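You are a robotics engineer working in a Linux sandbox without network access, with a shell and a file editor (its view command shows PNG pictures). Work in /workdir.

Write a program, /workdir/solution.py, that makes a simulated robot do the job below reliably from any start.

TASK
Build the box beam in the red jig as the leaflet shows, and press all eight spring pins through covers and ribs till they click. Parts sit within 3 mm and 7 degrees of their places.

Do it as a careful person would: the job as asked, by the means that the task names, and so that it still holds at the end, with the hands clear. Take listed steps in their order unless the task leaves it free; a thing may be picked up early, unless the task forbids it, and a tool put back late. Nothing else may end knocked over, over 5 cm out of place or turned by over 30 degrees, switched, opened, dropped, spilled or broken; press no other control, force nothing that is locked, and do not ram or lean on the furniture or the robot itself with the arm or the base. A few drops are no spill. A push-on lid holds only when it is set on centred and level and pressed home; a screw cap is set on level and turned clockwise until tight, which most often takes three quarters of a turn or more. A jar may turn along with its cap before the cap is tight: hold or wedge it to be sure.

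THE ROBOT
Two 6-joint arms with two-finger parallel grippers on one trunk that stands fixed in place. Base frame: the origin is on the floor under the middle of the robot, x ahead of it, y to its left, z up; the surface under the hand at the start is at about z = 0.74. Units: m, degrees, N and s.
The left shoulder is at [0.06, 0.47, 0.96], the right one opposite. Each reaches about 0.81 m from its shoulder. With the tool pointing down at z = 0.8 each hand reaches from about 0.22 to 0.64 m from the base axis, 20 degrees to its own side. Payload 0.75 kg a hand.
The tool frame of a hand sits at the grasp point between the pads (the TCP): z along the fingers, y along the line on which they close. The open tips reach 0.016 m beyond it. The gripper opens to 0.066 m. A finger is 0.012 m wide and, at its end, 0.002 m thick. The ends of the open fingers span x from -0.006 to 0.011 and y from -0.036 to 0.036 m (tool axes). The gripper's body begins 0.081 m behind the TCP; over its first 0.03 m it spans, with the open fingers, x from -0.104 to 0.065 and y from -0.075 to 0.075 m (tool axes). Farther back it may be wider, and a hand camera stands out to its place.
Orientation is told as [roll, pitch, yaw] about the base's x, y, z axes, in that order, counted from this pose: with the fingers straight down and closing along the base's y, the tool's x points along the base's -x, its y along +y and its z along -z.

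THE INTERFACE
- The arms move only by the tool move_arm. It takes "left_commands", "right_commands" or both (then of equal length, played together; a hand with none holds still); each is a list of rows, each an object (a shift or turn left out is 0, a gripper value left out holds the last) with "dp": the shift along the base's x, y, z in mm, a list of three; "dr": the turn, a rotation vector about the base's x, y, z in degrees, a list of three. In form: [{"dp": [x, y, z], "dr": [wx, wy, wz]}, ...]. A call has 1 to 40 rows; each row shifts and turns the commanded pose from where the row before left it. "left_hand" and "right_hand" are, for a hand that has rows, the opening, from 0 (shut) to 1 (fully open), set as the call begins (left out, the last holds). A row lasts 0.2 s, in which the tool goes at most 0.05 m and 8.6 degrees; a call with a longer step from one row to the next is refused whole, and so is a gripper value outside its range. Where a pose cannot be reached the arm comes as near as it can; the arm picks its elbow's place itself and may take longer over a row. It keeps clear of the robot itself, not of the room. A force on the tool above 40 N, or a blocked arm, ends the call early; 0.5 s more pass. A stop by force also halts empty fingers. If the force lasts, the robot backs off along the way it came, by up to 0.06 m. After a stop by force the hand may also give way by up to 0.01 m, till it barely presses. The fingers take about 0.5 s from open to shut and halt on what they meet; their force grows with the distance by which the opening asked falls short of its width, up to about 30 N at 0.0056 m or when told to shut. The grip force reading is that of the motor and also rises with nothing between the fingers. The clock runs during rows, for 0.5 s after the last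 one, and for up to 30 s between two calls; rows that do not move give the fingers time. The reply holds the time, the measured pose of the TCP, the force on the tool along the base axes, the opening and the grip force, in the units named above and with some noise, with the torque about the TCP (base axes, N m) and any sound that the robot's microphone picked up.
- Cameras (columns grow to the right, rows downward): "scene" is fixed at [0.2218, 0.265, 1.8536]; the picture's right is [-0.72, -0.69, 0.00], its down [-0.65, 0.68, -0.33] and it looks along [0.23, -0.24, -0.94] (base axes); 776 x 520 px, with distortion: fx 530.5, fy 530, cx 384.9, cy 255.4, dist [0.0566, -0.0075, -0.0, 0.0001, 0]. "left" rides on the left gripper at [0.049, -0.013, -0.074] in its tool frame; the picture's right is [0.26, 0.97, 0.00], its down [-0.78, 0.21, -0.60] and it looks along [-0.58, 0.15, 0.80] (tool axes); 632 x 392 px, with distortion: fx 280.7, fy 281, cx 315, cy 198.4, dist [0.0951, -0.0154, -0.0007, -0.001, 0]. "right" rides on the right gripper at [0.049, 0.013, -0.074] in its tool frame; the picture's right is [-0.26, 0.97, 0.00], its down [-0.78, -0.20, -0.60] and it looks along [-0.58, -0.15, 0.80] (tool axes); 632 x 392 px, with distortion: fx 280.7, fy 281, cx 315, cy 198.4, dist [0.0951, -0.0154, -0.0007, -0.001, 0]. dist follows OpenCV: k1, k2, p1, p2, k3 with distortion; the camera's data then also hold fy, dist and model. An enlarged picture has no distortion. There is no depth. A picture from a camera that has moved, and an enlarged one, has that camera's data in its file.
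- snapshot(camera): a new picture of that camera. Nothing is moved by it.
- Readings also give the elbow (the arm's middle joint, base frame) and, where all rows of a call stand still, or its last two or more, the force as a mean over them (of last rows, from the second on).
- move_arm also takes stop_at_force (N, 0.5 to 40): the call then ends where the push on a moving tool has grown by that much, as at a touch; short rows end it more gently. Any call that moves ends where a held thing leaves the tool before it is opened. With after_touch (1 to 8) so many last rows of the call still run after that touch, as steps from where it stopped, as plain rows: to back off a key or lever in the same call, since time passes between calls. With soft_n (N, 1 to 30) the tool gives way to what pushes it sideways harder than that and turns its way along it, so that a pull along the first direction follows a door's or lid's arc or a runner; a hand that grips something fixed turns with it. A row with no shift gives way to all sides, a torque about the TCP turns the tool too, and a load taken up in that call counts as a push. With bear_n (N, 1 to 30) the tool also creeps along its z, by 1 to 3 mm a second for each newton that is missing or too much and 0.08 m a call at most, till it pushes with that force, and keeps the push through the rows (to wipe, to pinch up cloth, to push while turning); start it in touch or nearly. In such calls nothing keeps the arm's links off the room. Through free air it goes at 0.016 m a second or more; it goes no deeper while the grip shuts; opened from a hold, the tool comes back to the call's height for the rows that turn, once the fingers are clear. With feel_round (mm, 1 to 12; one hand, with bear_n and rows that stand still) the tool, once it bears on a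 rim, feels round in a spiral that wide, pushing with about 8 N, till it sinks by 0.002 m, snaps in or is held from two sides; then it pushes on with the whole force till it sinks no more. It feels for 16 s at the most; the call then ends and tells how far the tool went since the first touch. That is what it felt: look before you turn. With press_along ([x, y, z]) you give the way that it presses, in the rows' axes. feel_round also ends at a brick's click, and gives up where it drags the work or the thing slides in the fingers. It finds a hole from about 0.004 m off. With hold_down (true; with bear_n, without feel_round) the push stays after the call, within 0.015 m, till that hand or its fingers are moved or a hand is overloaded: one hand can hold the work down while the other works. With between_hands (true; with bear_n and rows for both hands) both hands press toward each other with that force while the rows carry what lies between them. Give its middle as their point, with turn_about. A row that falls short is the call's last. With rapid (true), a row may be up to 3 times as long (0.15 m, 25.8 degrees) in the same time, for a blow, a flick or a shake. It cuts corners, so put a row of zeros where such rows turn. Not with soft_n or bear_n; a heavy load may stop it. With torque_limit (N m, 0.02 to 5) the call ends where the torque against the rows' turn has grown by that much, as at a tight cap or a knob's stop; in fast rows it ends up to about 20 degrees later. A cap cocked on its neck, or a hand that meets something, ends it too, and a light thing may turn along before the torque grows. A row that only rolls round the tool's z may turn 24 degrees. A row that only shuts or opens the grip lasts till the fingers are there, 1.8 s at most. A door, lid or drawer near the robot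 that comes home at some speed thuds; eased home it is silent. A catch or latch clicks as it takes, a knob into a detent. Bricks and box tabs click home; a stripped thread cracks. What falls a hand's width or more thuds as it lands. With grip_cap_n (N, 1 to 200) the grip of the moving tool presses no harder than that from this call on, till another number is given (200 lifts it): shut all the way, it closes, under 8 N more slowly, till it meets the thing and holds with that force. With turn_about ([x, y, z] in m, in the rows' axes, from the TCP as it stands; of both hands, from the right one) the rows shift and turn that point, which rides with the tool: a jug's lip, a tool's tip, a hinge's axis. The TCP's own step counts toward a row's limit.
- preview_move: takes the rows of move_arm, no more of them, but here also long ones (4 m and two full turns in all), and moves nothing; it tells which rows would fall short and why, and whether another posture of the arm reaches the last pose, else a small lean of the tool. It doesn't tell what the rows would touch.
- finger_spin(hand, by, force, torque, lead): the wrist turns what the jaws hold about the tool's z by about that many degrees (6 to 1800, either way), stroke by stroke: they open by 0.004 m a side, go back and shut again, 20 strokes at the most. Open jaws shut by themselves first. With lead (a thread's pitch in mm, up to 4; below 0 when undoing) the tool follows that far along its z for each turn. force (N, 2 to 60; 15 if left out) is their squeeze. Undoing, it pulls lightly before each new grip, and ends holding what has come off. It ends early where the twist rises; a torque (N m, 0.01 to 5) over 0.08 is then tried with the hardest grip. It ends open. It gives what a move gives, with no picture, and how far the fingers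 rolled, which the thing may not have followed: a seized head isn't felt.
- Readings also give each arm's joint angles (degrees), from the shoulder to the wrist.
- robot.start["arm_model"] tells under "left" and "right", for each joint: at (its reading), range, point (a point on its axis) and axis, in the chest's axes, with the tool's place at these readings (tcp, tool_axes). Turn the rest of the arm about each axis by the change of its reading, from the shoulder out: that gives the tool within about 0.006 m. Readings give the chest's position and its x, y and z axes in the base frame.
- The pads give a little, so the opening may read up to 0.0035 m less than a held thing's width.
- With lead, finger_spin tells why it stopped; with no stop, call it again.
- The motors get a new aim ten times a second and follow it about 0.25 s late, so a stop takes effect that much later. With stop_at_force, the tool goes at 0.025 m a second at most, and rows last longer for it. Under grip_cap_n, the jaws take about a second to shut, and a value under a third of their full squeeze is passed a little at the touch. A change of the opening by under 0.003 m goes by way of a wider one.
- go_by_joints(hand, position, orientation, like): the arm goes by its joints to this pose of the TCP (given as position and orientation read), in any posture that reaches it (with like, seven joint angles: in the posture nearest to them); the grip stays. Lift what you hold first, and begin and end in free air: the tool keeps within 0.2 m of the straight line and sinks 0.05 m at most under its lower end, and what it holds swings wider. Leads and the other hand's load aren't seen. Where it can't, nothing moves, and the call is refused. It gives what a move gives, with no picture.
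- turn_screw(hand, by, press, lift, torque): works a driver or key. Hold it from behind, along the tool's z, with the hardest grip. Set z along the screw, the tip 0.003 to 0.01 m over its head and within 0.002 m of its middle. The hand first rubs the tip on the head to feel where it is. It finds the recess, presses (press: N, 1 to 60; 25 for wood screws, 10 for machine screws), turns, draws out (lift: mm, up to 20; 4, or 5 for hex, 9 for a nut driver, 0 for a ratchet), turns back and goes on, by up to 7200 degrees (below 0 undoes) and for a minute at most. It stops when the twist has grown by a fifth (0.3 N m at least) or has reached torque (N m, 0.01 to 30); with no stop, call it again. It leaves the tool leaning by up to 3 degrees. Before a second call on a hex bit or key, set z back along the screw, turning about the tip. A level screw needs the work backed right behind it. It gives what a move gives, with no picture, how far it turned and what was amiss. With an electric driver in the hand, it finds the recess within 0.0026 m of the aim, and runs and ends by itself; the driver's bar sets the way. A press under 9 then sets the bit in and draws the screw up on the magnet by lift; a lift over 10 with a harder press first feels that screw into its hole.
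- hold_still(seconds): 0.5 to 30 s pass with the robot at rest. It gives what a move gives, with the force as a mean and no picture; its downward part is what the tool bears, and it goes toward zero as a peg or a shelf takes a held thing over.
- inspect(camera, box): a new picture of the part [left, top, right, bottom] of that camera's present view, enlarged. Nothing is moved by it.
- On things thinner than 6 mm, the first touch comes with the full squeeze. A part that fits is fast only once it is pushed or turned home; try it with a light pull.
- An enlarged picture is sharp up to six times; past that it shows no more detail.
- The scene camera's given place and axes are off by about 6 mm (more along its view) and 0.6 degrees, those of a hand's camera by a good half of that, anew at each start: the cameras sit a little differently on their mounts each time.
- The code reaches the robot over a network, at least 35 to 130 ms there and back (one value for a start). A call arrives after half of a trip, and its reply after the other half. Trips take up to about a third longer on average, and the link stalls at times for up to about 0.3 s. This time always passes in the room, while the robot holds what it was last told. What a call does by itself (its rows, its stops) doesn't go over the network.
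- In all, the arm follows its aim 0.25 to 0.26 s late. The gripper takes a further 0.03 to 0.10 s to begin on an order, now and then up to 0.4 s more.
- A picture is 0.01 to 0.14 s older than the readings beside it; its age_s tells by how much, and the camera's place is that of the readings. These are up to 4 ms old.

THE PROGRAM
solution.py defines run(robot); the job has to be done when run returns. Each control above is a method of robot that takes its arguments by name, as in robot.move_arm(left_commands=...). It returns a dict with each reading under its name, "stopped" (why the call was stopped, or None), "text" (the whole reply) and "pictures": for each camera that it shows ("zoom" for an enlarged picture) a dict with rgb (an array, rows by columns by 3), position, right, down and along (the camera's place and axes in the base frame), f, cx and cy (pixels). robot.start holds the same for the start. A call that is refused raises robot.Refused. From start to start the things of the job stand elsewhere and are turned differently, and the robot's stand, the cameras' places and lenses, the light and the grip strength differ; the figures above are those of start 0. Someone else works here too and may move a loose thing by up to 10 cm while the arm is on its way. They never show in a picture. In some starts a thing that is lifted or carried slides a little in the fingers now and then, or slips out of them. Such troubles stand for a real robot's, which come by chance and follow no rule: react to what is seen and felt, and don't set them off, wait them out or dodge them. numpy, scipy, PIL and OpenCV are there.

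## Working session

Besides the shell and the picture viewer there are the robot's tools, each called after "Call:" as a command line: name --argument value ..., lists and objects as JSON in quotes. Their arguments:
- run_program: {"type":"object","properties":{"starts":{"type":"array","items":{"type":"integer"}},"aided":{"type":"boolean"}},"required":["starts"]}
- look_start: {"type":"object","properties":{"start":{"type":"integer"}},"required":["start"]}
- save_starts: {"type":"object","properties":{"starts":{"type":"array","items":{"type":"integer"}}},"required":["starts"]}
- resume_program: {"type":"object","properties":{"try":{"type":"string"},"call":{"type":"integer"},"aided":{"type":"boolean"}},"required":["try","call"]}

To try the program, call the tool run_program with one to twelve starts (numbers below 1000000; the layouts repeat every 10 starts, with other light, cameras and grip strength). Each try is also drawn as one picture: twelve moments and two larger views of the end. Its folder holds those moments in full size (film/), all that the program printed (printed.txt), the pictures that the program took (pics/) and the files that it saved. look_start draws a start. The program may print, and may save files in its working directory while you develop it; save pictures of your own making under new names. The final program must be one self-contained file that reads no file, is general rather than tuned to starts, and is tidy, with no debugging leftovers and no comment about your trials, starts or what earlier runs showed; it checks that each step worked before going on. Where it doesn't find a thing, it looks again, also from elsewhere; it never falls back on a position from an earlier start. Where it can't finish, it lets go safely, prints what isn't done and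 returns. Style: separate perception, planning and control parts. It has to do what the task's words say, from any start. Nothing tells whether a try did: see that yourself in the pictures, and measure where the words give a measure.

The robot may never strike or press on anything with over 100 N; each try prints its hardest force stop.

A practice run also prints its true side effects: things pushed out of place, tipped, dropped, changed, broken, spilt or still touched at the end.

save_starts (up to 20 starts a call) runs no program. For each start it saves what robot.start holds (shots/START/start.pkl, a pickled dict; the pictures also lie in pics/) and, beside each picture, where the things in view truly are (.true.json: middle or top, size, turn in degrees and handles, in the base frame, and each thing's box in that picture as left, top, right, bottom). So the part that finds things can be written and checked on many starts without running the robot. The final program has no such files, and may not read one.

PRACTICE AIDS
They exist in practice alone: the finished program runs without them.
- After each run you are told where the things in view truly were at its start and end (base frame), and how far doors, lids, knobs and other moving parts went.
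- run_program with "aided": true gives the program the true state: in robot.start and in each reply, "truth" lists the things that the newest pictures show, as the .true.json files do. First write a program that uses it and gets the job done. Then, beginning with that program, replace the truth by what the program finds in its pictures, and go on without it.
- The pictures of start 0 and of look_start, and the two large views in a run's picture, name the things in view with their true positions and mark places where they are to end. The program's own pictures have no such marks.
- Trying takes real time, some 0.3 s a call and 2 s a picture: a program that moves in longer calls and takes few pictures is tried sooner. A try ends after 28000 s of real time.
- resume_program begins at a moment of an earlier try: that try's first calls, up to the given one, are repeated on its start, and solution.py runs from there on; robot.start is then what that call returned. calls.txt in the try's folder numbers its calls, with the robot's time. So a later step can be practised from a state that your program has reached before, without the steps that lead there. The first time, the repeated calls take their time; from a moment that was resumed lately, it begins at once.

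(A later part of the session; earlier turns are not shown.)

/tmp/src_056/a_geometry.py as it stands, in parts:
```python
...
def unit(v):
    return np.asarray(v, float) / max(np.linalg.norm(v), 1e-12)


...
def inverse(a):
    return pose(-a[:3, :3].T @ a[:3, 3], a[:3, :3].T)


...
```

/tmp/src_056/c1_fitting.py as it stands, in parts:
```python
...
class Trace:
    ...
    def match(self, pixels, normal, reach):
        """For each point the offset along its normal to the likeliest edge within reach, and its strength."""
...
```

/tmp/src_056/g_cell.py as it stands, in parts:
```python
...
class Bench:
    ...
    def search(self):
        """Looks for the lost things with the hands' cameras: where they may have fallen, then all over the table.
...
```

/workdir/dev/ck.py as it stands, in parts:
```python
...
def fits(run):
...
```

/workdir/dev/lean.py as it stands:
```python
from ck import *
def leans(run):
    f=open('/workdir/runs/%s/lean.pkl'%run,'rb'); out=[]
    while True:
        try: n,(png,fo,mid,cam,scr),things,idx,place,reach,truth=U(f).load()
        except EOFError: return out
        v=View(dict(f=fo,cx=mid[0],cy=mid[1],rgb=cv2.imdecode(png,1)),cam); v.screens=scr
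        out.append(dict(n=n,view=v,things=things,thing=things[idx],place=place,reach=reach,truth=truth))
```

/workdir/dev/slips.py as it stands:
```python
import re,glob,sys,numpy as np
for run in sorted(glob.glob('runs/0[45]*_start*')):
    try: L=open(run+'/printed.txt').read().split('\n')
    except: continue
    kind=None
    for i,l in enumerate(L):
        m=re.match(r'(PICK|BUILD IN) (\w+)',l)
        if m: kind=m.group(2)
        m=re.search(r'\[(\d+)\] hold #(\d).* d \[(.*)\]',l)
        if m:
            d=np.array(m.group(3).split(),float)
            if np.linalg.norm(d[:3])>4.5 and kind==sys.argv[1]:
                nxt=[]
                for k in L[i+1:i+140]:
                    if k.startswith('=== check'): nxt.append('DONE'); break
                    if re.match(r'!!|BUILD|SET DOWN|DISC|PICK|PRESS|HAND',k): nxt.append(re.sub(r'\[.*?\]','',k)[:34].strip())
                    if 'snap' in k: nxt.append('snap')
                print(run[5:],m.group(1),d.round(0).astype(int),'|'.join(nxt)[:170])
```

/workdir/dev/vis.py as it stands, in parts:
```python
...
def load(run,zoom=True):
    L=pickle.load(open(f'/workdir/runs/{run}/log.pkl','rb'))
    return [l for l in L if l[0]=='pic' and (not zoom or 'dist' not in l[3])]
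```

```bash
cd /workdir; sed -i 's/ d \\\[(\.\*)\\\]/ d \\[(.*?)\\]/' dev/slips.py; python3 dev/slips.py pin; cat dev/t3.py; cat dev/ck.py; cat src/c2_survey.py
```

```text
040_start45 737 [3 4 2 0 0 0] SET DOWN  t50L|PICK pin  by right t40H o32 w12 sk|!!  the fingers shut to 19 mm on t|PICK pin  by right t39H o32 w12 sk|BUILD IN pin  by right t48L bend 6|snap|DONE
041_start54 803 [ 4 -1 -2  0  0  4] BUILD IN pin  by right t48L bend 8|snap|DONE
041_start57 931 [-3  0  4  0 -2 -1] BUILD IN pin  by right t59L bend 5|snap|DONE
041_start57 1154 [ 8 -3  0 -1 -4 -3] SET DOWN  t46L|PICK pin  by right t40H o32 w12 sk|BUILD IN pin  by right t48L bend 6|snap|DONE
042_start60 104 [ 3  1 -4 -1  8  0] SET DOWN  t36H|PICK channel  by left t37L o66.0 w|BUILD IN channel  by left t37L ben|DONE
042_start61 828 [ 4 -1 -2 -2 -4  0] !!  the pin has slid in the finger|BUILD IN pin  by right t58H bend 6|snap|DONE
042_start62 591 [  5   0  -3   0 -15   0] BUILD IN pin  by right t58L bend 4|snap|DONE
043_start65 664 [ 1  9 -3  4 -2 -4] !!  the pin is not seen in the fin|DISCARD pin|PICK pin  by right t34H o32 w12 sk|BUILD IN pin  by right t53L bend 6|snap|DONE
043_start68 752 [-4  3 -2 -3  1  5] SET DOWN  t16L|PICK pin  by right t40H o32 w12 sk|BUILD IN pin  by right t49L bend 4|snap|DONE
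043_start68 848 [  0  -4 -11  -6  -5  -6] SET DOWN  t15L|SET DOWN  t5L|SET DOWN  t3H|PICK pin  by right t40H o32 w12 sk|BUILD IN pin  by right t48L bend 5|snap|DONE
048_start80 151 [ 2  0 -8  5 10  2] DISCARD pin|!!  the left arm's move ended earl|PICK channel  by left t36H o66.0 w|BUILD IN channel  by left t37H ben|DONE
048_start80 1237 [ 6  4  6 -6 14 -1] DISCARD pin|PICK pin  by right t29L o32 w12 sk|!!  the pin is not where it was|!!  the pin is not where it was
048_start82 1025 [-6  0 -2  0 11  0] !!  the pin has slid in the finger|BUILD IN pin  by left t68H bend 56|!!  the pin isn't home|PICK pin  by left t41H o34 w14 sk|SET DOWN  t56L|!!  the left arm's move ende
048_start82 1122 [ 21  -4 -10  -5 -33   1] SET DOWN  t56L|!!  the left arm's move ended earl|!!  the left arm's move ended earl|!!  the left arm's move ended earl|!!  the left arm's move ended earl|DISCARD pin|!! 
049_start101 543 [ 3  2 -2  3 -2  0] snap|DONE
049_start107 75 [-7 -4 13 16 27 16] !!  the pin is not seen in the fin|DISCARD pin|!!  the right arm's move ended ear|PICK channel  by right t25H o66.0|BUILD IN channel  by right t24H be|DONE
049_start107 832 [ 4 -1  4  0 -2  0] !!  the pin isn't home|PRESS HOME|snap|DONE
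049_start95 826 [ 1  3 -3 -1 -1 -4] BUILD IN pin  by right t47L bend 4|snap|DONE
049_start96 854 [  6  -3 -11   0  -2  -5] SET DOWN  t21H|PICK pin  by left t40H o32 w12 sk|BUILD IN pin  by left t48L bend 55|!!  the pin has slid in the finger|BUILD IN pin  by left t51L bend 57|snap|DONE
049_start98 61 [ 4 -1 -7  1 10 -1] SET DOWN  t33H|PICK channel  by left t37H o66.0 w|BUILD IN channel  by left t38H ben|DONE
049_start98 718 [  4   2 -17 -10  23   2] SET DOWN  t55L|PICK pin  by right t40H o32 w12 sk|BUILD IN pin  by right t47L bend 4|snap|DONE
049_start98 766 [ 3  5 -3  2 -1  0] SET DOWN  t38L|PICK pin  by right t40H o32 w12 sk|BUILD IN pin  by right t48L bend 6|snap|DONE
049_start99 486 [ 12   0  -1   1 -16   0] !!  the pin has slid in the finger|BUILD IN pin  by left t34H bend 53|snap|DONE
049_start99 792 [  6   1 -10 -12   2  -7] SET DOWN  t27L|SET DOWN  t13L|PICK pin  by right t40H o32 w12 sk|BUILD IN pin  by right t48L bend 4|snap|DONE
049_start99 794 [  1   2   6  -2 -14   4] SET DOWN  t13L|PICK pin  by right t40H o32 w12 sk|BUILD IN pin  by right t48L bend 4|snap|DONE
050_start104 1009 [4 0 6 1 0 0] !!  the pin is not seen in the fin|!!  the pin is not seen in the fin|DISCARD pin|PICK pin  by right t39H o32 w12 sk|BUILD IN pin  by right t48L bend 7|snap|DONE
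050_start104 1011 [ 2  0 19  2 -4  1] !!  the pin is not seen in the fin|DISCARD pin|PICK pin  by right t39H o32 w12 sk|BUILD IN pin  by right t48L bend 7|snap|DONE
050_start108 58 [ 4 -1 -1 -1  0 -7] SET DOWN  t31L|PICK channel  by left t37H o66.0 w|BUILD IN channel  by left t37H ben|DONE
050_start108 606 [-1  0  5  1  2  0] !!  the pin isn't home|PRESS HOME|snap|DONE
050_start109 472 [ 12  -4  -2  -5 -16   0] BUILD IN pin  by left t31H bend 48|!!  the pin doesn't go in|BUILD IN pin  by left t53H bend 57|!!  the pin has slid in the finger|BUILD IN pin  by left t69H bend 65|snap
050_start109 489 [-8 11 -2 19 12  0] !!  the pin doesn't go in|BUILD IN pin  by left t53H bend 57|!!  the pin has slid in the finger|BUILD IN pin  by left t69H bend 65|snap|DONE
050_start109 527 [ 0 14  2 16  0  2] !!  the pin has slid in the finger|BUILD IN pin  by left t69H bend 65|snap|DONE
051_start207 53 [ 9 -1 -1  0 -1 -1] SET DOWN  t50L|PICK pin  by right t45L o50 w12 sk|SET DOWN  t45L|PICK pin  by right t45L o38 w12 sk|SET DOWN  t45L|PICK pin  by right t45L o50 w12 sk|!!  the fingers shut
051_start207 70 [12 -5 -2  0 -1  0] SET DOWN  t45L|PICK pin  by right t45L o38 w12 sk|SET DOWN  t45L|PICK pin  by right t45L o50 w12 sk|!!  the fingers shut to 27 mm on t|DISCARD pin|PICK pin  by right t52L
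051_start217 222 [-3  0  7  0  1  0] DISCARD pin|PICK pin  by right t45L o38 w12 sk|SET DOWN  t45L|PICK pin  by right t46L o38 w12 sk
051_start217 316 [-5  8 -2  2  1  0] SET DOWN  t45L|PICK pin  by right t46L o38 w12 sk|SET DOWN  t46L
051_start227 75 [ 0 -5  1 -1  0  5] DISCARD pin|!!  the right arm's move ended ear
051_start237 71 [ 7 -4 -1  0 -1  0] SET DOWN  t45L|PICK pin  by right t45L o38 w12 sk|SET DOWN  t45L|PICK pin  by right t47L o63.0 w45.|!!  the fingers shut to 32 mm on t|!!  the pin is not seen in the fin|
051_start237 89 [-5  7 -1  0  0  0] SET DOWN  t45L|PICK pin  by right t47L o63.0 w45.|!!  the fingers shut to 32 mm on t|!!  the pin is not seen in the fin|DISCARD pin|PICK pin  by right t45L o38 w12 sk|!! 
052_start247 170 [ 4  3  0  2 -3  0] SET DOWN  t46L|PICK pin  by right t46L o30 w12 sk|SET DOWN  t47L|PICK pin  by right t49L o38 w12 sk|SET DOWN  t49L|PICK pin  by right t48L o30 w12 sk|SET DOWN  t47L|PICK 
052_start247 223 [-3  5  1  1  1 -6] SET DOWN  t47L|PICK pin  by right t44L o50 w12 sk|SET DOWN  t45L|PICK pin  by right t48L o38 w12 sk|SET DOWN  t49L
052_start257 55 [ 2  3 -4 -4  2  0] SET DOWN  t46L|PICK pin  by right t45L o30 w12 sk|SET DOWN  t45L|PICK pin  by right t45L o38 w12 sk|SET DOWN  t46L|PICK pin  by right t55L o30 w12 sk|SET DOWN  t56L|PICK 
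052_start257 90 [ 6 -5 -2  0 -1  0] SET DOWN  t46L|PICK pin  by right t55L o30 w12 sk|SET DOWN  t56L|PICK pin  by right t46L o38 w12 sk|SET DOWN  t47L|PICK pin  by right t45L o50 w12 sk|SET DOWN  t45L|PICK 
052_start257 129 [ 4  2  2  2 -3 -1] SET DOWN  t47L|PICK pin  by right t45L o50 w12 sk|SET DOWN  t45L|PICK pin  by right t45L o30 w12 sk|!!  the right arm's move ended ear|PICK pin  by right t45L o30 w12 sk|
052_start257 185 [ 1 -6  1  0  0 -1] SET DOWN  t45L|PICK pin  by right t44L o30 w12 sk|SET DOWN  t46L|PICK pin  by right t45L o50 w12 sk|SET DOWN  t45L|PICK pin  by right t47L o30 w12 sk|SET DOWN  t47L|PICK 
052_start257 203 [ 8 -1 -4  1  4  1] SET DOWN  t46L|PICK pin  by right t45L o50 w12 sk|SET DOWN  t45L|PICK pin  by right t47L o30 w12 sk|SET DOWN  t47L|PICK pin  by right t44L o50 w12 sk|!!  stall
052_start267 238 [ 3  0 -9 -7 12 -1] SET DOWN  t45L|PICK pin  by right t46L o30 w12 sk|SET DOWN  t46L
052_start277 136 [ 5  1 -2  0  4  0] SET DOWN  t48L|PICK pin  by right t46L o30 w12 sk|SET DOWN  t47L|PICK pin  by right t46L o30 w12 sk|SET DOWN  t46L|PICK pin  by right t54L o30 w12 sk|SET DOWN  t55L|PICK 
052_start277 155 [ 2  1 -4 -4  2  0] SET DOWN  t47L|PICK pin  by right t46L o30 w12 sk|SET DOWN  t46L|PICK pin  by right t54L o30 w12 sk|SET DOWN  t55L|PICK pin  by right t46L o38 w12 sk|SET DOWN  t47L|PICK 
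052_start277 208 [  1   2  -9 -11   2   0] SET DOWN  t47L|PICK pin  by right t46L o50 w12 sk|SET DOWN  t46L|PICK pin  by right t46L o38 w12 sk|SET DOWN  t47L|PICK pin  by right t47L o30 w12 sk|SET DOWN  t47L
052_start277 246 [ 9  5  4  4 -7  1] SET DOWN  t47L|PICK pin  by right t47L o30 w12 sk|SET DOWN  t47L
052_start277 265 [-2  7 -3  5  2  2] SET DOWN  t47L
054_start317 55 [ 6 -2  0  1  2 -2] SET DOWN  t42L
054_start327 58 [-5  1 -3  0  3 -4] SET DOWN  t41L
054_start337 56 [ 6 -2 -3  2  3  0] SET DOWN  t42L
054_start347 55 [ 7 -3 -1  2  3 -3] SET DOWN  t43L
055_start120 101 [ 8 -2 -8  4  9  1] SET DOWN  t55L|PICK channel  by left t37L o66.0 w|BUILD IN channel  by left t38L ben|DONE
055_start122 645 [-1  3 -9  5 10  3] BUILD IN pin  by right t64L bend 6|!!  the pin has slid in the finger|BUILD IN pin  by right t69L bend 6|snap|DONE
055_start123 572 [ 10   2   0   2 -14  -1] BUILD IN pin  by left t33L bend 70|snap|DONE
055_start125 725 [ 4 -1 -3 -3 -3  3] BUILD IN pin  by right t52L bend 6|snap|DONE
055_start126 489 [ 3  3 -2  0  2  4] BUILD IN pin  by left t46L bend 69|snap|DONE
055_start127 687 [ 6 -2  0  2  3 -3] SET DOWN  t48L|PICK pin  by right t40H o32 w12 sk|BUILD IN pin  by right t46L bend 6|snap|DONE
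055_start128 54 [ 5 -1 -4 -1  5 -3] SET DOWN  t35H|PICK channel  by left t37H o66.0 w|BUILD IN channel  by left t38H ben|DONE
055_start128 691 [-3  2  4  0 -5  3] SET DOWN  t18L|PICK pin  by right t40H o32 w12 sk|BUILD IN pin  by right t48L bend 4|snap|DONE
055_start130 111 [-4 -3 -2  3 -4  0] SET DOWN  t52L|PICK channel  by left t37L o66.0 w|BUILD IN channel  by left t37L ben|DONE
056_start132 728 [ 14  -1  -1  -2 -20  -1] BUILD IN pin  by right t27L bend 5|snap|DONE
056_start136 72 [ 3 -1 -4  3 -2  3] SET DOWN  t27H|PICK channel  by left t37L o66.0 w|BUILD IN channel  by left t37L ben|DONE
056_start138 55 [ 8 -2 -2  0  3 -4] SET DOWN  t37L|PICK channel  by left t37H o66.0 w|BUILD IN channel  by left t38H ben|DONE
056_start138 674 [ 1  6  0 -5  1  6] SET DOWN  t16L|PICK pin  by right t40H o32 w12 sk|BUILD IN pin  by right t48L bend 4|snap|DONE
056_start139 526 [ 10  -3  -6  -3 -12   0] BUILD IN pin  by left t31H bend 48|!!  the pin is not seen in its pla|PICK pin  by right t34H o32 w12 sk|BUILD IN pin  by right t53L bend 3|!!  the pin has slid in the fi
056_start139 633 [-2 -1  5 -1  3  0] !!  the pin is not seen in the fin|SET DOWN  t27H|SET DOWN  t21H|PICK pin  by left t40H o32 w12 sk|BUILD IN pin  by left t47L bend 52|!!  the pin has slid in the finger|B
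056_start139 635 [ 0 -1  6 -3  2  0] SET DOWN  t27H|SET DOWN  t21H|PICK pin  by left t40H o32 w12 sk|BUILD IN pin  by left t47L bend 52|!!  the pin has slid in the finger|BUILD IN pin  by left t54L bend 45|!
056_start139 638 [ 2  0  9  0 -6  1] SET DOWN  t21H|PICK pin  by left t40H o32 w12 sk|BUILD IN pin  by left t47L bend 52|!!  the pin has slid in the finger|BUILD IN pin  by left t54L bend 45|!!  the pin has 
056_start139 678 [-5  0  0  1  7  0] !!  the pin has slid in the finger|BUILD IN pin  by left t54L bend 45|!!  the pin has slid in the finger|BUILD IN pin  by left t67L bend 64
056_start139 724 [-4 -1 -1 -2  9  0] !!  the pin has slid in the finger|BUILD IN pin  by left t67L bend 64
056_start139 931 [-8  0  0 -1 15  0] !!  the pin has slid in the finger|DISCARD pin
056_start140 127 [ 6  0 -5  1  7  1] SET DOWN  t52L|PICK channel  by left t37L o66.0 w|BUILD IN channel  by left t37L ben|DONE
056_start140 541 [-3 -1 -3 -2 -2  4] BUILD IN pin  by left t45L bend 70|snap|DONE
056_start141 663 [ 0  0 -7  4  3 -3] SET DOWN  t8H|PICK pin  by right t40H o32 w12 sk|BUILD IN pin  by right t48L bend 6|snap|DONE
# deliberate drops, to test the recovery (use after tail.py, t2.py)
SETBACKS_PER_GOAL=8
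CH=dict(goal=-1,plan=None,rng=None,todo=0)
DROPS={CHANNEL:0.3,RIB:0.5,BAFFLE:0.7,COVER:1,PIN:0.5}
_fill=Job.fill
def fill(s,goal):
    if CH['rng'] is None: CH['rng']=np.random.default_rng(int(os.getcwd().split('start')[-1])+int(os.getcwd().split('/')[-1][:3]))
    r=CH['rng']; CH['kind']=goal.kind
    CH['plan']=(r.choice(['travel','lineup'],p=[0.8,0.2]),r.uniform(0.65,1.0)) if r.random()<DROPS[goal.kind] else None
    return _fill(s,goal)
Job.fill=fill
_send2=Arm.send
def send(s,commands,*a,**k):
    names=[f.name for f in traceback.extract_stack(limit=9)]
    phase=None
    if s.load and CH['plan'] and s.load.kind is CH['kind'] and 'sweep' in names and 'back_off' not in names:
        phase='lift' if 'pick_up' in names else 'lineup' if 'line_up' in names else 'travel' if 'travel' in names and 'build_in' in names and 'look_across' not in names else None
    if phase and phase==CH['plan'][0]:
        n=max(1,int(len(commands)*CH['plan'][1])); CH['plan']=None
        _send2(s,commands[:n],*a,**k)
        print('DROP %s %s at %s'%(s.load.kind.name,phase,f1(s.load.kind.middle(s.tool@s.load.in_hand))))
        _send2(s,[s.command]*4,min(s.width+14,66)); _send2(s,[shifted(s.command,25*Z)]); _send2(s,[s.command]*2,0)
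        s.command,s.aim,s.astray=s.read,s.q,True
        raise Setback('dropped on purpose')
    return _send2(s,commands,*a,**k)
Arm.send=send
_settle=Thing.settle
def settle(s,at):
    _settle(s,at); print('   [%d] settle %s %s %s up %s%s'%(SPY[0].n,s.kind.name,s.state,f1(s.kind.middle(at)),f1(at[2,:3]),true_off(s.kind,at)))
Thing.settle=settle
_fl=Bench.leaning_fits
def fl(s,view,thing,place,reach,hints=()):
    P(open('lean.pkl','ab')).dump((SPY[0].n,(cv2.imencode('.jpg',view.rgb,[1,97])[1],view.f,view.middle,view.camera,view.screens),s.things,s.things.index(thing),place,reach,SPY[0].truth))
    r=_fl(s,view,thing,place,reach,hints)
    print('   [%d] FITS %s '%(SPY[0].n,thing.kind.name)+' | '.join('%.2f %s t%.0f%s'%(f.merit,thing.kind.middle(f.at).round(),angle_between(f.at[:3,2],Z),true_off(thing.kind,f.at)) for f in r))
    return r
Bench.leaning_fits=fl
from vis import *
exec(open('/workdir/dev/tail.py').read())
SPY[0]=object()
def ck(path): return U(open('/workdir/runs/'+path,'rb')).load()[0]
def fits(run):
    f=open('/workdir/runs/%s/fits.pkl'%run,'rb'); out=[]
    while True:
        try: n,who,name,vs,shape,guess,spread,screens,at=U(f).load()
        except EOFError: return out
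        views=[]
        for png,fo,mid,cam,scr in vs:
            v=View(dict(f=fo,cx=mid[0],cy=mid[1],rgb=cv2.imdecode(png,1)),cam); v.screens=scr; views.append(v)
        out.append(dict(n=n,who=who,name=name,view=v,views=views,shape=shape,guess=guess,spread=spread,screens=screens,at=at))


def top_view(views, low, high, grain):
    """Pictures from one viewpoint, joined into one that looks straight down on a patch of the table."""
    eye = views[0].camera[:3, 3]
    size = np.ceil((np.asarray(high) - low) / grain).astype(int)
    picture = {"f": (eye[2] - TABLE) / grain, "cx": (eye[0] - low[0]) / grain, "cy": (high[1] - eye[1]) / grain,
               "rgb": np.zeros((size[1], size[0], 3), np.uint8)}
    top = View(picture, pose(eye, np.diag([1.0, -1.0, -1.0])))
    top.seen = np.zeros(size[::-1], bool)
    for view in views:
        inside = np.pad(np.ones(view.size[::-1] - 6, np.uint8), 3)
        part, inside = (cv2.warpPerspective(image, top.warp_to(view), size, flags=way | cv2.WARP_INVERSE_MAP)
                        for image, way in ((view.rgb, cv2.INTER_CUBIC), (inside, cv2.INTER_NEAREST)))
        top.rgb[inside > 0] = part[inside > 0]
        top.seen |= inside > 0
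    return top


def from_above(view, place, reach):
    """A hand's picture as a top view of the table round a place, without the fingers."""
< truncated lines 151-181 >
...pe(np.uint8), cv2.MORPH_CLOSE, np.ones((9, 9))) > 0
    masks["dark"] = (value < 0.82 * ground) & (saturation < 0.4)
    return {name: mask & view.seen for name, mask in masks.items()}


def shade_mask(view, kind):
    """Where the picture has a small part's colour, in the light or in the shade."""
    hue, saturation, value = tones(view)
    if kind is BAFFLE:
        return (value < 0.6) & (saturation < 0.4)
    low, high = {RIB: (26, 70), COVER: (200, 235), PIN: (13, 36)}[kind]
    least = {RIB: np.where(value > 1.4, 0.12, 0.25), COVER: 0.33, PIN: 0.5}[kind]
    return (hue > low) & (hue < high) & (saturation > least) & (value > 0.12)


def silhouette(view, shape, at, size=None, origin=0, shrink=1):
    image = np.zeros(view.size[::-1] if size is None else size[::-1], np.uint8)
    for solid in shape.solids:
        corners = (view.project(carry(at, solid)) - origin) / shrink
        cv2.fillConvexPoly(image, cv2.convexHull(np.rint(8 * corners).clip(-1e6, 1e6).astype(np.int32)), 1, shift=3)
    return image


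def outline_matches(view, mask, kind, pixel, reach, rests):
    """Resting poses near a pixel whose silhouettes cover the mask best, as (overlap, pose), the best first."""
    place = view.on_level(pixel, TABLE + 8) - 8 * Z
    scale = view.f / np.linalg.norm(place - view.camera[:3, 3])
    radius = max(np.linalg.norm(carry(rest, kind.shape.corners()), axis=1).max() for rest in rests) * scale * 1.3
    shrink = max(1.0, radius / 50)
    half, spare = int(radius / shrink) + 4, int(reach * scale / shrink) + 1
    origin = view.project(place) - half * shrink
    warp = np.c_[shrink * np.eye(2), origin - spare * shrink]
    patch = cv2.warpAffine(mask.astype(np.uint8), warp, (2 * (half + spare),) * 2,
                           flags=cv2.INTER_NEAREST | cv2.WARP_INVERSE_MAP).astype(np.float32)
    matches = []
    for rest in rests:
        upright = len(kind.twins) > 1 and abs(rest[2, 2]) > 0.99
        for yaw in range(0, 180 if upright else 360, 6 if radius > 100 * scale else 12):
            at = level_pose(place, yaw) @ rest
            inside = silhouette(view, kind.shape, at, (2 * half, 2 * half), origin, shrink).astype(np.float32)
            rim = cv2.dilate(inside, np.ones((7, 7))) - inside
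            _, overlap, _, best = cv2.minMaxLoc(cv2.matchTemplate(patch, inside - 0.7 * rim, cv2.TM_CCORR))
            moved = view.on_level(view.project(place) + (np.array(best) - spare) * shrink, TABLE)
            matches.append((overlap / max(inside.sum(), 1), shifted(at, moved - place)))
    return sorted(matches, key=lambda match: -match[0])


def ground_under(points, things):
    """The height of the table, or of what stands on it, at these points. Each thing is a (shape, pose)."""
    ground = np.full(len(points), TABLE)
    for shape, at in things:
        outline = carry(at, shape.corners())[:, :2]
        over = ((points[:, :2] > outline.min(0)) & (points[:, :2] < outline.max(0))).all(1)
        if over.any():
            ground[over] = np.maximum(ground[over], shape.heights(at, points[over, :2]))
    return ground


def buried(kind, at, things):
    """How deep a thing in this pose would stick in the table or in the things on it; its very rim doesn't count."""
    ridges = kind.shape.ridges()
    inner = np.maximum(np.ptp(ridges, axis=0) / 2 - 2.5, 0)
    points = carry(at, ridges.clip(kind.centre - inner, kind.centre + inner))
    ground = ground_under(points, [(shape, there) for shape, there in things if shape is not RACK.shape])
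    return (ground - carry(at, ridges)[:, 2]).max()


def rise_clear(kind, at, sight, things):
    """How far a thing has to come up along the line of sight to lie on the table and its things, not in them."""
    rise = 0
    while rise < 90 and (depth := buried(kind, shifted(at, rise * sight), things)) > 1.5:
        rise += min(depth, 5)
    return rise


def lay_pin(eye, at, things):
    """A pin seen in this pose from the eye, as it would lie on the table and on the jig or the beam under it."""
    along = np.array([0, 4, 9, PIN_SHOULDER, 18, 24, 30, 35.4, PIN_COLLAR, PIN_LENGTH]) - 25
    radii = np.array([0.7, 2.1, 2.1, 6, 6, 6, 6, 7, 7, 3.5])
    middle, heading = carry(at, 25 * Z), unit(at[:3, 2] * [1, 1, 0])
    slopes = np.radians(np.arange(-30, 31, 1.5))[:, None]
    for _ in range(2):
        ground = ground_under(middle + along[:, None] * heading, things)
        ground = np.where(ground > ground.min() + 13, ground.min(), ground)
        heights = (ground + radii * np.cos(slopes) - along * np.sin(slopes)).max(1)
        middle = middle + (eye - middle) * (heights.min() - middle[2]) / (eye[2] - middle[2])
    axis = heading * np.cos(slopes[heights.argmin()]) + Z * np.sin(slopes[heights.argmin()])
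    level = np.cross(Z, heading)
    return pose(middle - 25 * axis, np.c_[np.cross(level, axis), level, axis])


def resting_doubt(kind, at, shift, yaw):
    """Doubt about a thing on the table. A pin may lean on something, so its height and slope are less sure."""
    if kind is not PIN:
        return doubt((shift, shift, 1.0), (0.5, 0.5, yaw))
    leaning = abs(PIN.middle(at)[2] - TABLE - 6.3) > 1.2
    return doubt((shift, shift, 1 + 2 * leaning), (2 + 6 * leaning, 2 + 6 * leaning, yaw), lever=-22 * at[:3, 2])


def resting_guesses(view, mask, kind, pixel, reach, rests, most):
    """Some distinct ones of the resting poses whose silhouettes match, as (overlap, pose)."""
    guesses = []
    for overlap, guess in outline_matches(view, mask, kind, pixel, reach, rests):
        if overlap < 0.2 or len(guesses) >= most:
            break
        if all(np.linalg.norm(gap(guess, other)[3:]) > 25 for _, other in guesses):
            guesses.append((overlap, guess))
            if kind is PIN:
                guesses.append((overlap, guess @ pose((0, 0, 51), turn(180 * X))))
    return guesses


def likeliest_blob(view, mask, kind, rests):
    """The mask's patch most like the thing in size: its pixels, middle and radius (mm); None if all are small."""
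    middle = view.on_level(view.size / 2, TABLE)
    area = silhouette(view, kind.shape, pose(middle) @ rests[0]).sum()
    _, labels, stats, centres = cv2.connectedComponentsWithStats(mask.astype(np.uint8))
    sizes = stats[1:, cv2.CC_STAT_AREA] / area
    if not (sizes > 0.15).any():
        return None
    blob = 1 + np.argmin(np.where(sizes > 0.15, np.abs(np.log(sizes)), np.inf))
    radius = stats[blob, 2:4].max() * np.linalg.norm(middle - view.camera[:3, 3]) / view.f / 2
    return labels == blob, centres[blob], min(radius, 150)


def colour_guesses(view, mask, kind):
    blob = likeliest_blob(view, mask, kind, kind.rests)
    return [guess for _, guess in resting_guesses(view, mask, kind, *blob[1:], kind.rests, 8)] if blob else []


def best_resting_fit(view, mask, kind, pixel, reach, rests, screens):
    """The best fit of a thing that rests near a pixel, trying the poses whose silhouettes match; None if none does."""
    fits = []
    for overlap, guess in resting_guesses(view, mask, kind, pixel, reach, rests, 2 + 2 * (len(rests) > 1)):
        guess = lay_pin(view.camera[:3, 3], guess, screens) if kind is PIN else guess
        part = view.round_about(kind.shape, guess, 25)
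        fits.append(fit_shape([part], kind.shape, guess, resting_doubt(kind, guess, 4, 7), screens, 3))
        fits[-1].merit += 0.25 * overlap
    return max(fits, key=lambda fit: fit.merit, default=None)


def resting_fit(view, kind, guess, screens):
    """The fit of a thing that rests about as in this pose. A pin or a rib may have been seen the wrong way round."""
    guess = shifted(guess, max(TABLE - carry(guess, kind.shape.corners())[:, 2].min(), 0) * Z)
    guesses = kind.flips(guess) if kind is RIB else [guess]
    if kind is PIN:
        guesses.append(lay_pin(view.camera[:3, 3], guess @ pose((0, 0, 51), turn(180 * X)), screens))
    fits = [fit_shape([view], kind.shape, guess, resting_doubt(kind, guess, 4, 7), screens) for guess in guesses]
    return max(fits, key=lambda fit: fit.merit + 0.04 * (kind is RIB and fit is fits[0]))


def leaning_fit(view, kind, guess, screens):
    """The fit of a thing that is seen about as in this pose, but may lean on others or lie on top of them."""
    sight = unit(view.camera[:3, 3] - kind.middle(guess))
    rise = rise_clear(kind, guess, sight, screens)
    leaning = doubt(4, 14, lever=guess[:3, 3] - kind.middle(guess)) + doubt_along(sight, 4 + 0.3 * rise)
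    part = view.round_about(kind.shape, guess, 60)
    fits = [fit_shape([part], kind.shape, shifted(guess, share * rise * sight), spread, screens)
            for share, spread in ((0.6, leaning), (1, resting_doubt(kind, guess, 6, 7)))]
    for fit in fits:
        fit.merit -= np.clip(buried(kind, fit.at, screens) - 3, 0, 6) / 40
    return max(fits, key=lambda fit: fit.merit)


def square_view(f, side, camera):
    middle = (side - 1) / 2
    return View({"f": f, "cx": middle, "cy": middle, "rgb": np.zeros((side, side, 3), np.uint8)}, camera)


@functools.lru_cache(maxsize=None)
def aspects(kind, side):
    """Poses about the origin that show a kind from all round, and its small silhouettes in them as seen along z."""
    tilts = np.degrees(np.arccos(np.linspace(-1, 1, 20 if kind is PIN else 260)))
    poses = [pose(rotation=about_y(tilt) @ about_z(137.5 * k)) @ pose(-kind.centre) for k, tilt in enumerate(tilts)]
    view = square_view(2 * side * 200 / kind.radius, 4 * side, pose(-200 * Z))
    images = [silhouette(view, kind.body, at).astype(np.float32) for at in poses]
    return poses, np.array([cv2.resize(image, (side, side), interpolation=cv2.INTER_AREA).ravel() for image in images])


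def tumbled_guesses(view, weights, kind, pixel, most=20, side=28, spare=5):
    """Distinct poses, however turned, whose silhouettes take in most of the weights round a pixel."""
    eye, (poses, outlines) = view.camera[:3, 3], aspects(kind, side)
    sight, weights = unit(view.on_level(pixel, TABLE) - eye), cv2.GaussianBlur(weights, (0, 0), 1.8)
    facing = turn(unit(np.cross(Z, sight) + 1e-6 * X) * angle_between(Z, sight))
    options, guesses = [], []
    for height, roll in itertools.product((12, 32, 50, 66, 80), range(0, 360, 10)):
        distance = max(eye[2] - TABLE - height, 40) / -sight[2]
        close = square_view(side / 2 * distance / kind.radius, side + 2 * spare, pose(eye, facing @ about_z(roll)))
        patch = cv2.warpPerspective(weights, close.warp_to(view), close.size,
                                    flags=cv2.INTER_LINEAR | cv2.WARP_INVERSE_MAP)
        windows = np.lib.stride_tricks.sliding_window_view(patch, (side, side))
        scores = outlines @ windows.reshape(-1, side * side).T / close.f ** 2
        for k in np.argsort(-scores.max(1))[:12]:
            row, column = np.subtract(np.unravel_index(scores[k].argmax(), windows.shape[:2]), spare) / close.f
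            options.append((scores[k].max(), close.camera @ shifted(poses[k], distance * np.array([column, row, 1]))))
    for _, guess in sorted(options, key=lambda option: -option[0])[:500]:
        if len(guesses) < most and all(kind.twist(guess, other) > 22 for other in guesses):
            guesses.append(guess)
    return guesses


def tumbled_fits(view, weights, kind, place, reach, screens):
    """Fits of a part that may lie any way up, at the thickest patches of its colour within reach of a place."""
    radius = kind.radius * view.f / np.linalg.norm(place - view.camera[:3, 3])
    thickness = cv2.GaussianBlur(np.maximum(weights, 0), (0, 0), radius / 5, borderType=cv2.BORDER_CONSTANT)
    pixels = np.indices(view.size).T
    thickness[np.linalg.norm(view.on_level(pixels, place[2]) - place, axis=-1) > reach] = 0
    fits = []
    for _ in range(3):
        _, thickest, _, pixel = cv2.minMaxLoc(thickness)
        if thickest < 0.35:
            break
        thickness[np.linalg.norm(pixels - pixel, axis=-1) < radius] = 0
        for guess in tumbled_guesses(view, weights, kind, pixel):
            sight = unit(view.camera[:3, 3] - kind.middle(guess))
            if kind is PIN:
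                part, depth, guess = view, 5, shifted(guess, rise_clear(kind, guess, sight, screens) * sight)
            else:
                part, depth = view.round_about(kind.shape, guess, 30), 10
            spread = doubt(2.5, 7, lever=guess[:3, 3] - kind.middle(guess)) + doubt_along(sight, depth)
            fits.append(fit_shape([part], kind.shape, guess, spread, screens, 3))
    return [fit for fit in fits if -12 < buried(kind, fit.at, screens) < 25]


def colour_match(view, weights, kind, at):
    """How well a silhouette agrees with the patch of colour that it lies on, from 0 to 1."""
    inside = silhouette(view, kind.body, at)
    rim = (cv2.dilate(inside, np.ones((17, 17))) > 0) & (cv2.dilate(inside, np.ones((5, 5))) == 0)
    colour, inside = np.maximum(weights, 0), (inside > 0) & (weights != 0)
    return colour[inside].sum() / (inside.sum() + colour[rim].sum() + 1)


def find_resting(view, mask, kind, rests=None, screens=()):
    """All things of a kind that rest on the table where the mask shows their colour, as fits, the best first."""
    rests, mask, fits = rests or kind.rests, mask.copy(), []
    for _ in range(3 * kind.count + 8):
        blob = likeliest_blob(view, mask, kind, rests)
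        if blob is None:
            break
        spent, fit = blob[0], best_resting_fit(view, mask, kind, *blob[1:], rests, screens)
        if fit and fit.support > 0.3:
            fits.append(fit)
            covered = cv2.dilate(silhouette(view, kind.shape, fit.at), np.ones((7, 7))) > 0
            spent = covered if (covered & spent).sum() > 0.04 * covered.sum() else spent
        mask &= ~spent
    fits.sort(key=lambda fit: -fit.merit)
    return [fit for k, fit in enumerate(fits) if not any(kind.overlap(fit.at, other.at) for other in fits[:k])]


def find_leaflet(view, masks):
    _, labels, stats, _ = cv2.connectedComponentsWithStats(masks["white"].astype(np.uint8))
    for blob in 1 + np.argsort(-stats[1:, cv2.CC_STAT_AREA])[:3]:
        places = view.on_level(np.argwhere(labels == blob)[::5, ::-1], TABLE)
        foot = places[places[:, 0] < places[:, 0].min() + 70]
        if np.ptp(foot[:, 1]) > 300 and foot[:, 0].min() > 500:
            guess = pose((foot[:, 0].min() + 10, (foot[:, 1].min() + foot[:, 1].max()) / 2, TABLE))
            return fit_shape([view], LEAFLET.shape, guess, doubt((12, 15, 1), (0.5, 2, 5))).at
    return None


def find_table_edge(view):
    """The x of the table's near edge in a top view: the farthest line that runs along most of the picture."""
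    across = cv2.dilate(np.abs(view.slopes()[0]).max(2), np.ones((1, 13), np.uint8))
    rows = view.size[1]
    strength = np.percentile(across[rows // 5:-rows // 5], 30, axis=0)
    places = view.on_level(np.c_[np.arange(view.size[0]), np.full(view.size[0], rows / 2)], TABLE)[:, 0]
    return max(places[(strength > 0.9) & (places < 380)], default=290.0)
```

```bash
cd /workdir/dev; cat > t_depth.py <<'E'
from lean import *
import re
rows=[]
for run in sorted(glob.glob('/workdir/runs/05[056]*start*')+glob.glob('/workdir/runs/049*start*')):
    name=run.split('/')[-1]
    try: L=open(run+'/printed.txt').read().split('\n')
    except: continue
    want={}
    for i,l in enumerate(L):
        if l.startswith('BUILD IN pin'):
            last=None; res=[]; presses=[]
            for k in L[i+1:i+160]:
                if re.match(r'BUILD|SET DOWN|PICK|DISC|PRESS|=== ',k): break
                m=re.search(r'\[(\d+)\] hold #',k)
                if m and not presses: last=int(m.group(1))
                m=re.search(r'\] press (\d+)',k)
                if m: presses.append(int(m.group(1)))
                if 'snap' in k: res.append('snap')
                if k.startswith('!!'): res.append(k[9:40])
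            if presses or res: want[last]=(l[-18:],presses,res)
    f=open(run+'/fits.pkl','rb')
    while True:
        try: n,who,nm,vs,shape,guess,spread,screens,at=U(f).load()
        except EOFError: break
        except Exception as e: print(name,e); break
        if n in want and who=='check_hold' and nm=='pin':
            tool=vs[0][4][0][1]; ih=inverse(tool)@at
            ax=ih[:3,2]*[1,0,1]; ax=unit(ax); nrm=np.cross(Y,ax); nrm*=np.sign(nrm[2])
            corners=np.array([[-2.5,0,16],[7.5,0,16]])
            d=(corners-ih[:3,3])@nrm; k=d.argmax()
            rows.append((round(d[k],1),round((corners[k]-ih[:3,3])@ax,1),round(np.degrees(np.arccos(-ax[2]))),name,n,*want[n]))
pickle.dump(rows,open('/tmp/depth.pkl','wb'))
rows.sort()
print(len(rows))
for r in rows[:45]: print(*r)
print('...')
for r in rows[45:]:
    if r[-1]!=['snap']: print(*r)
print(np.percentile([r[0] for r in rows],[5,25,50,75,95]))
E
python3 t_depth.py 2>&1 | cut -c1-200
```

```text
361
-0.4 31.7 33 055_start123 583  left t33L bend 70 [4, 8, 11, 14, 0] ['snap']
0.8 36.3 48 055_start125 638 right t48L bend 64 [4, 8, 11, 0] ['snap']
0.9 35.6 52 055_start125 732 right t52L bend 63 [4, 8, 11, 14, 0] ['snap']
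1.3 42.6 53 050_start109 503  left t53H bend 57 [4, 8, 4, 8, 4, 8] ['the pin has slid in the fingers']
1.4 35.5 48 056_start144 748 right t48L bend 75 [4, 8, 11, 14, 0] ['snap']
1.4 38.2 51 056_start134 570 right t51L bend 57 [4, 8, 11, 14, 0] ['snap']
1.8 31.9 54 050_start102 592 right t53L bend 51 [4, 8, 11, 14, 0] ['snap']
1.9 34.3 53 049_start101 556 right t56L bend 36 [4, 8, 11, 14, 0] ['snap']
2.0 33.7 47 050_start117 606 right t48L bend 78 [4, 8, 11, 14, 0] ['snap']
2.0 34.4 52 055_start122 537 right t53L bend 80 [4, 8, 11, 14, 0] ['snap']
2.1 33.3 64 055_start122 653 right t64L bend 62 [4, 8] ['the pin has slid in the fingers']
2.2 32.3 48 056_start140 813  left t48L bend 52 [4, 8, 4, 8, 11, 14, 17, 0] ['snap']
2.2 34.9 54 056_start131 519  left t52L bend 66 [4, 8, 11, 14, 17, 0] ['snap']
2.2 36.0 57 055_start127 451 right t57L bend 42 [4, 8, 11, 14, 0] ['snap']
2.2 36.9 67 056_start139 738  left t67L bend 64 [4, 8, 4, 8, 4, 8, 4, 8, 4, 8, 4, 8, 4, 8, 4, 8, 4, 8, 4, 8, 4, 8, 4, 8, 4, 8] ["the pin doesn't find its hole"]
2.2 38.7 54 055_start128 510  left t54L bend 66 [4, 8, 11, 14, 0] ['snap']
2.3 24.8 64 055_start127 666 right t64L bend 80 [4, 8, 11, 14, 0] ['snap']
2.3 32.7 49 055_start123 559  left t49L bend 78 [4, 8, 11, 14, 17, 0] ["the pin doesn't go in"]
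2.3 33.7 27 056_start132 734 right t27L bend 56 [4, 8, 11, 14, 0] ['snap']
2.3 36.6 44 049_start96 633  left t48L bend 70 [4, 8, 11, 14, 0] ['snap']
2.3 38.2 48 056_start144 542  left t48L bend 54 [4, 8, 11, 14, 17, 0] ['snap']
2.4 30.9 50 049_start107 823 right t50L bend 80 [4, 8, 11, 14, 0] ['the pin slides aside', "the pin isn't home"]
2.4 32.4 44 050_start117 694 right t48L bend 80 [4, 8, 11, 14, 0] ['snap']
2.4 34.2 65 056_start138 547 right t64L bend 38 [4, 8, 11, 14, 0] ['snap']
2.5 33.0 54 055_start125 782 right t53L bend 51 [4, 8, 11, 14, 0] ['snap']
2.5 33.4 48 050_start100 690 right t48L bend 30 [4, 8, 11, 0] ['snap']
2.5 33.8 56 050_start111 780 right t56L bend 62 [4, 8, 11, 14, 0] ['snap']
2.6 34.4 49 055_start120 830 right t50L bend 38 [4, 8, 11, 14, 0] ['snap']
2.6 35.5 48 050_start114 687 right t48L bend 75 [4, 8, 11, 14, 17, 0] ['snap']
2.6 36.0 54 055_start128 538 right t53L bend 34 [4, 8, 11, 0] ['snap']
2.6 37.0 48 050_start114 644 right t48L bend 81 [4, 8, 11, 14, 0] ['snap']
2.6 37.2 54 049_start92 569 right t54L bend 82 [4, 4, 4, 4, 8, 11, 14, 17, 0] ['the pin is not seen in its plac']
2.7 32.6 48 055_start121 815 right t48L bend 57 [4, 8, 11, 14, 0] ['snap']
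2.7 34.3 48 055_start137 667 right t48L bend 68 [4, 8, 11, 14, 0] ['snap']
2.8 31.9 54 056_start141 755 right t53L bend 59 [4, 8, 11, 14, 0] ['snap']
2.8 32.3 54 050_start111 543 right t53L bend 32 [4, 8, 11, 0] ['snap']
2.8 33.7 47 050_start106 662  left t47L bend 42 [4, 8, 11, 14, 0] ['snap']
2.8 34.8 49 049_start95 474  left t49L bend 82 [4, 4, 4, 4, 8, 11, 14, 17, 0] ['the pin is not seen in its plac']
2.8 35.2 48 050_start108 597 right t48L bend 67 [4, 8, 11, 14, 17, 0] ["the pin isn't home"]
2.8 35.5 54 055_start121 500 right t54L bend 38 [4, 8, 11, 14, 0] ['snap']
2.8 35.6 53 056_start141 561 right t53L bend 38 [4, 8, 11, 14, 0] ['snap']
2.8 35.7 44 050_start117 650 right t47L bend 65 [4, 8, 11, 14, 0] ['snap']
2.8 35.7 45 050_start103 642 right t48L bend 60 [4, 8, 11, 14, 0] ['snap']
2.8 35.9 52 050_start108 481 right t51L bend 34 [4, 8, 11, 14, 0] ['snap']
2.9 32.0 47 050_start106 550  left t47L bend 82 [4, 8, 11, 14, 0] ['snap']
...
3.0 33.1 47 056_start138 752 right t48L bend 64 [4, 8, 11, 14, 17, 0] ['the pin is not seen in the fing', "the pin isn't home"]
3.2 13.2 43 050_start104 1011 right t46L bend 69 [] [' the pin is not seen in the fin', ' the pin is not seen in the fin']
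3.3 35.6 47 056_start134 547 right t48L bend 55 [4, 8] ['the pin has slid in the fingers']
3.3 36.2 47 056_start139 670  left t47L bend 52 [4, 8] ['the pin has slid in the fingers']
3.4 38.0 48 055_start128 488  left t48L bend 63 [4, 8] ['the pin has slid in the fingers']
3.5 36.2 47 049_start98 661 right t47L bend 54 [4, 8, 11, 14, 0] ["the pin isn't home"]
3.9 37.4 57 056_start139 589 right t53L bend 33 [] ['the pin has slid in the fingers']
4.0 37.2 57 056_start139 608 right t57L bend 39 [4, 8, 4, 8] ['the pin is not seen in the fing']
4.1 36.2 56 056_start139 699  left t54L bend 45 [4, 8, 4, 8] ['the pin has slid in the fingers']
4.2 34.3 47 049_start96 888  left t48L bend 55 [4, 4, 4] ['the pin has slid in the fingers']
4.3 35.7 54 056_start139 923  left t54L bend 47 [4, 8] ['the pin has slid in the fingers']
4.3 39.2 31 056_start139 534  left t31H bend 48 [4, 8, 11, 14, 17, 0] ['the pin is not seen in its plac']
4.4 37.2 31 050_start109 480  left t31H bend 48 [4, 8, 11, 14, 17, 0] ["the pin doesn't go in"]
4.6 35.1 47 056_start139 897  left t48L bend 54 [4, 8] ['the pin has slid in the fingers']
5.0 36.7 50 049_start99 479  left t50H bend 63 [4] ['the pin has slid in the fingers']
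5.3 32.5 48 049_start94 825 right t48L bend 72 [4, 4, 4, 8, 11, 14, 17, 0] ['the pin is not seen in its plac', 'no pin is to be seen']
5.3 33.4 62 055_start125 519 right t62L bend 32 [4, 8, 11, 14, 0] ["the right arm's move ended earl", "the right arm's move ended earl"]
[2.3 3.4 4.1 4.8 5.6]
```

```bash
cd /workdir; for r in runs/04[0-9]*start* runs/05[056]*start*; do f=$r/printed.txt; [ -f $f ] || continue; s=$(grep -c "heard:.*snap" $f); res=$(grep RESULT $f | cut -c1-10); first=$(grep -m1 "=== checkpoint" $f | sed 's/.*goal //; s/).*//'); echo "${r#runs/} first $first snaps $s $res"; done | awk '{ if ($7-10!=$5) print }'; echo; grep -h "heard" runs/05[056]*/printed.txt | sed 's/.*heard://' | sort | uniq -c | sort -rn | head
```

```text
040_start44 first 0 snaps 0 RESULT 8 c
040_start47 first 0 snaps 0 RESULT 9 c
044_start70 first  snaps 0 
044_start71 first  snaps 0 
044_start74 first  snaps 0 
044_start77 first  snaps 0 
045_start71 first  snaps 0 
046_start80 first 0 snaps 0 RESULT 5 c
046_start82 first 0 snaps 0 RESULT 2 c
046_start85 first 0 snaps 0 RESULT 3 c
046_start87 first 0 snaps 0 RESULT 2 c
047_start90 first  snaps 0 
047_start91 first  snaps 0 
047_start93 first  snaps 0 
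047_start97 first  snaps 0 
048_start80 first 0 snaps 6 
048_start85 first 0 snaps 0 RESULT 7 c
048_start87 first 0 snaps 0 RESULT 2 c

    279  snap
```

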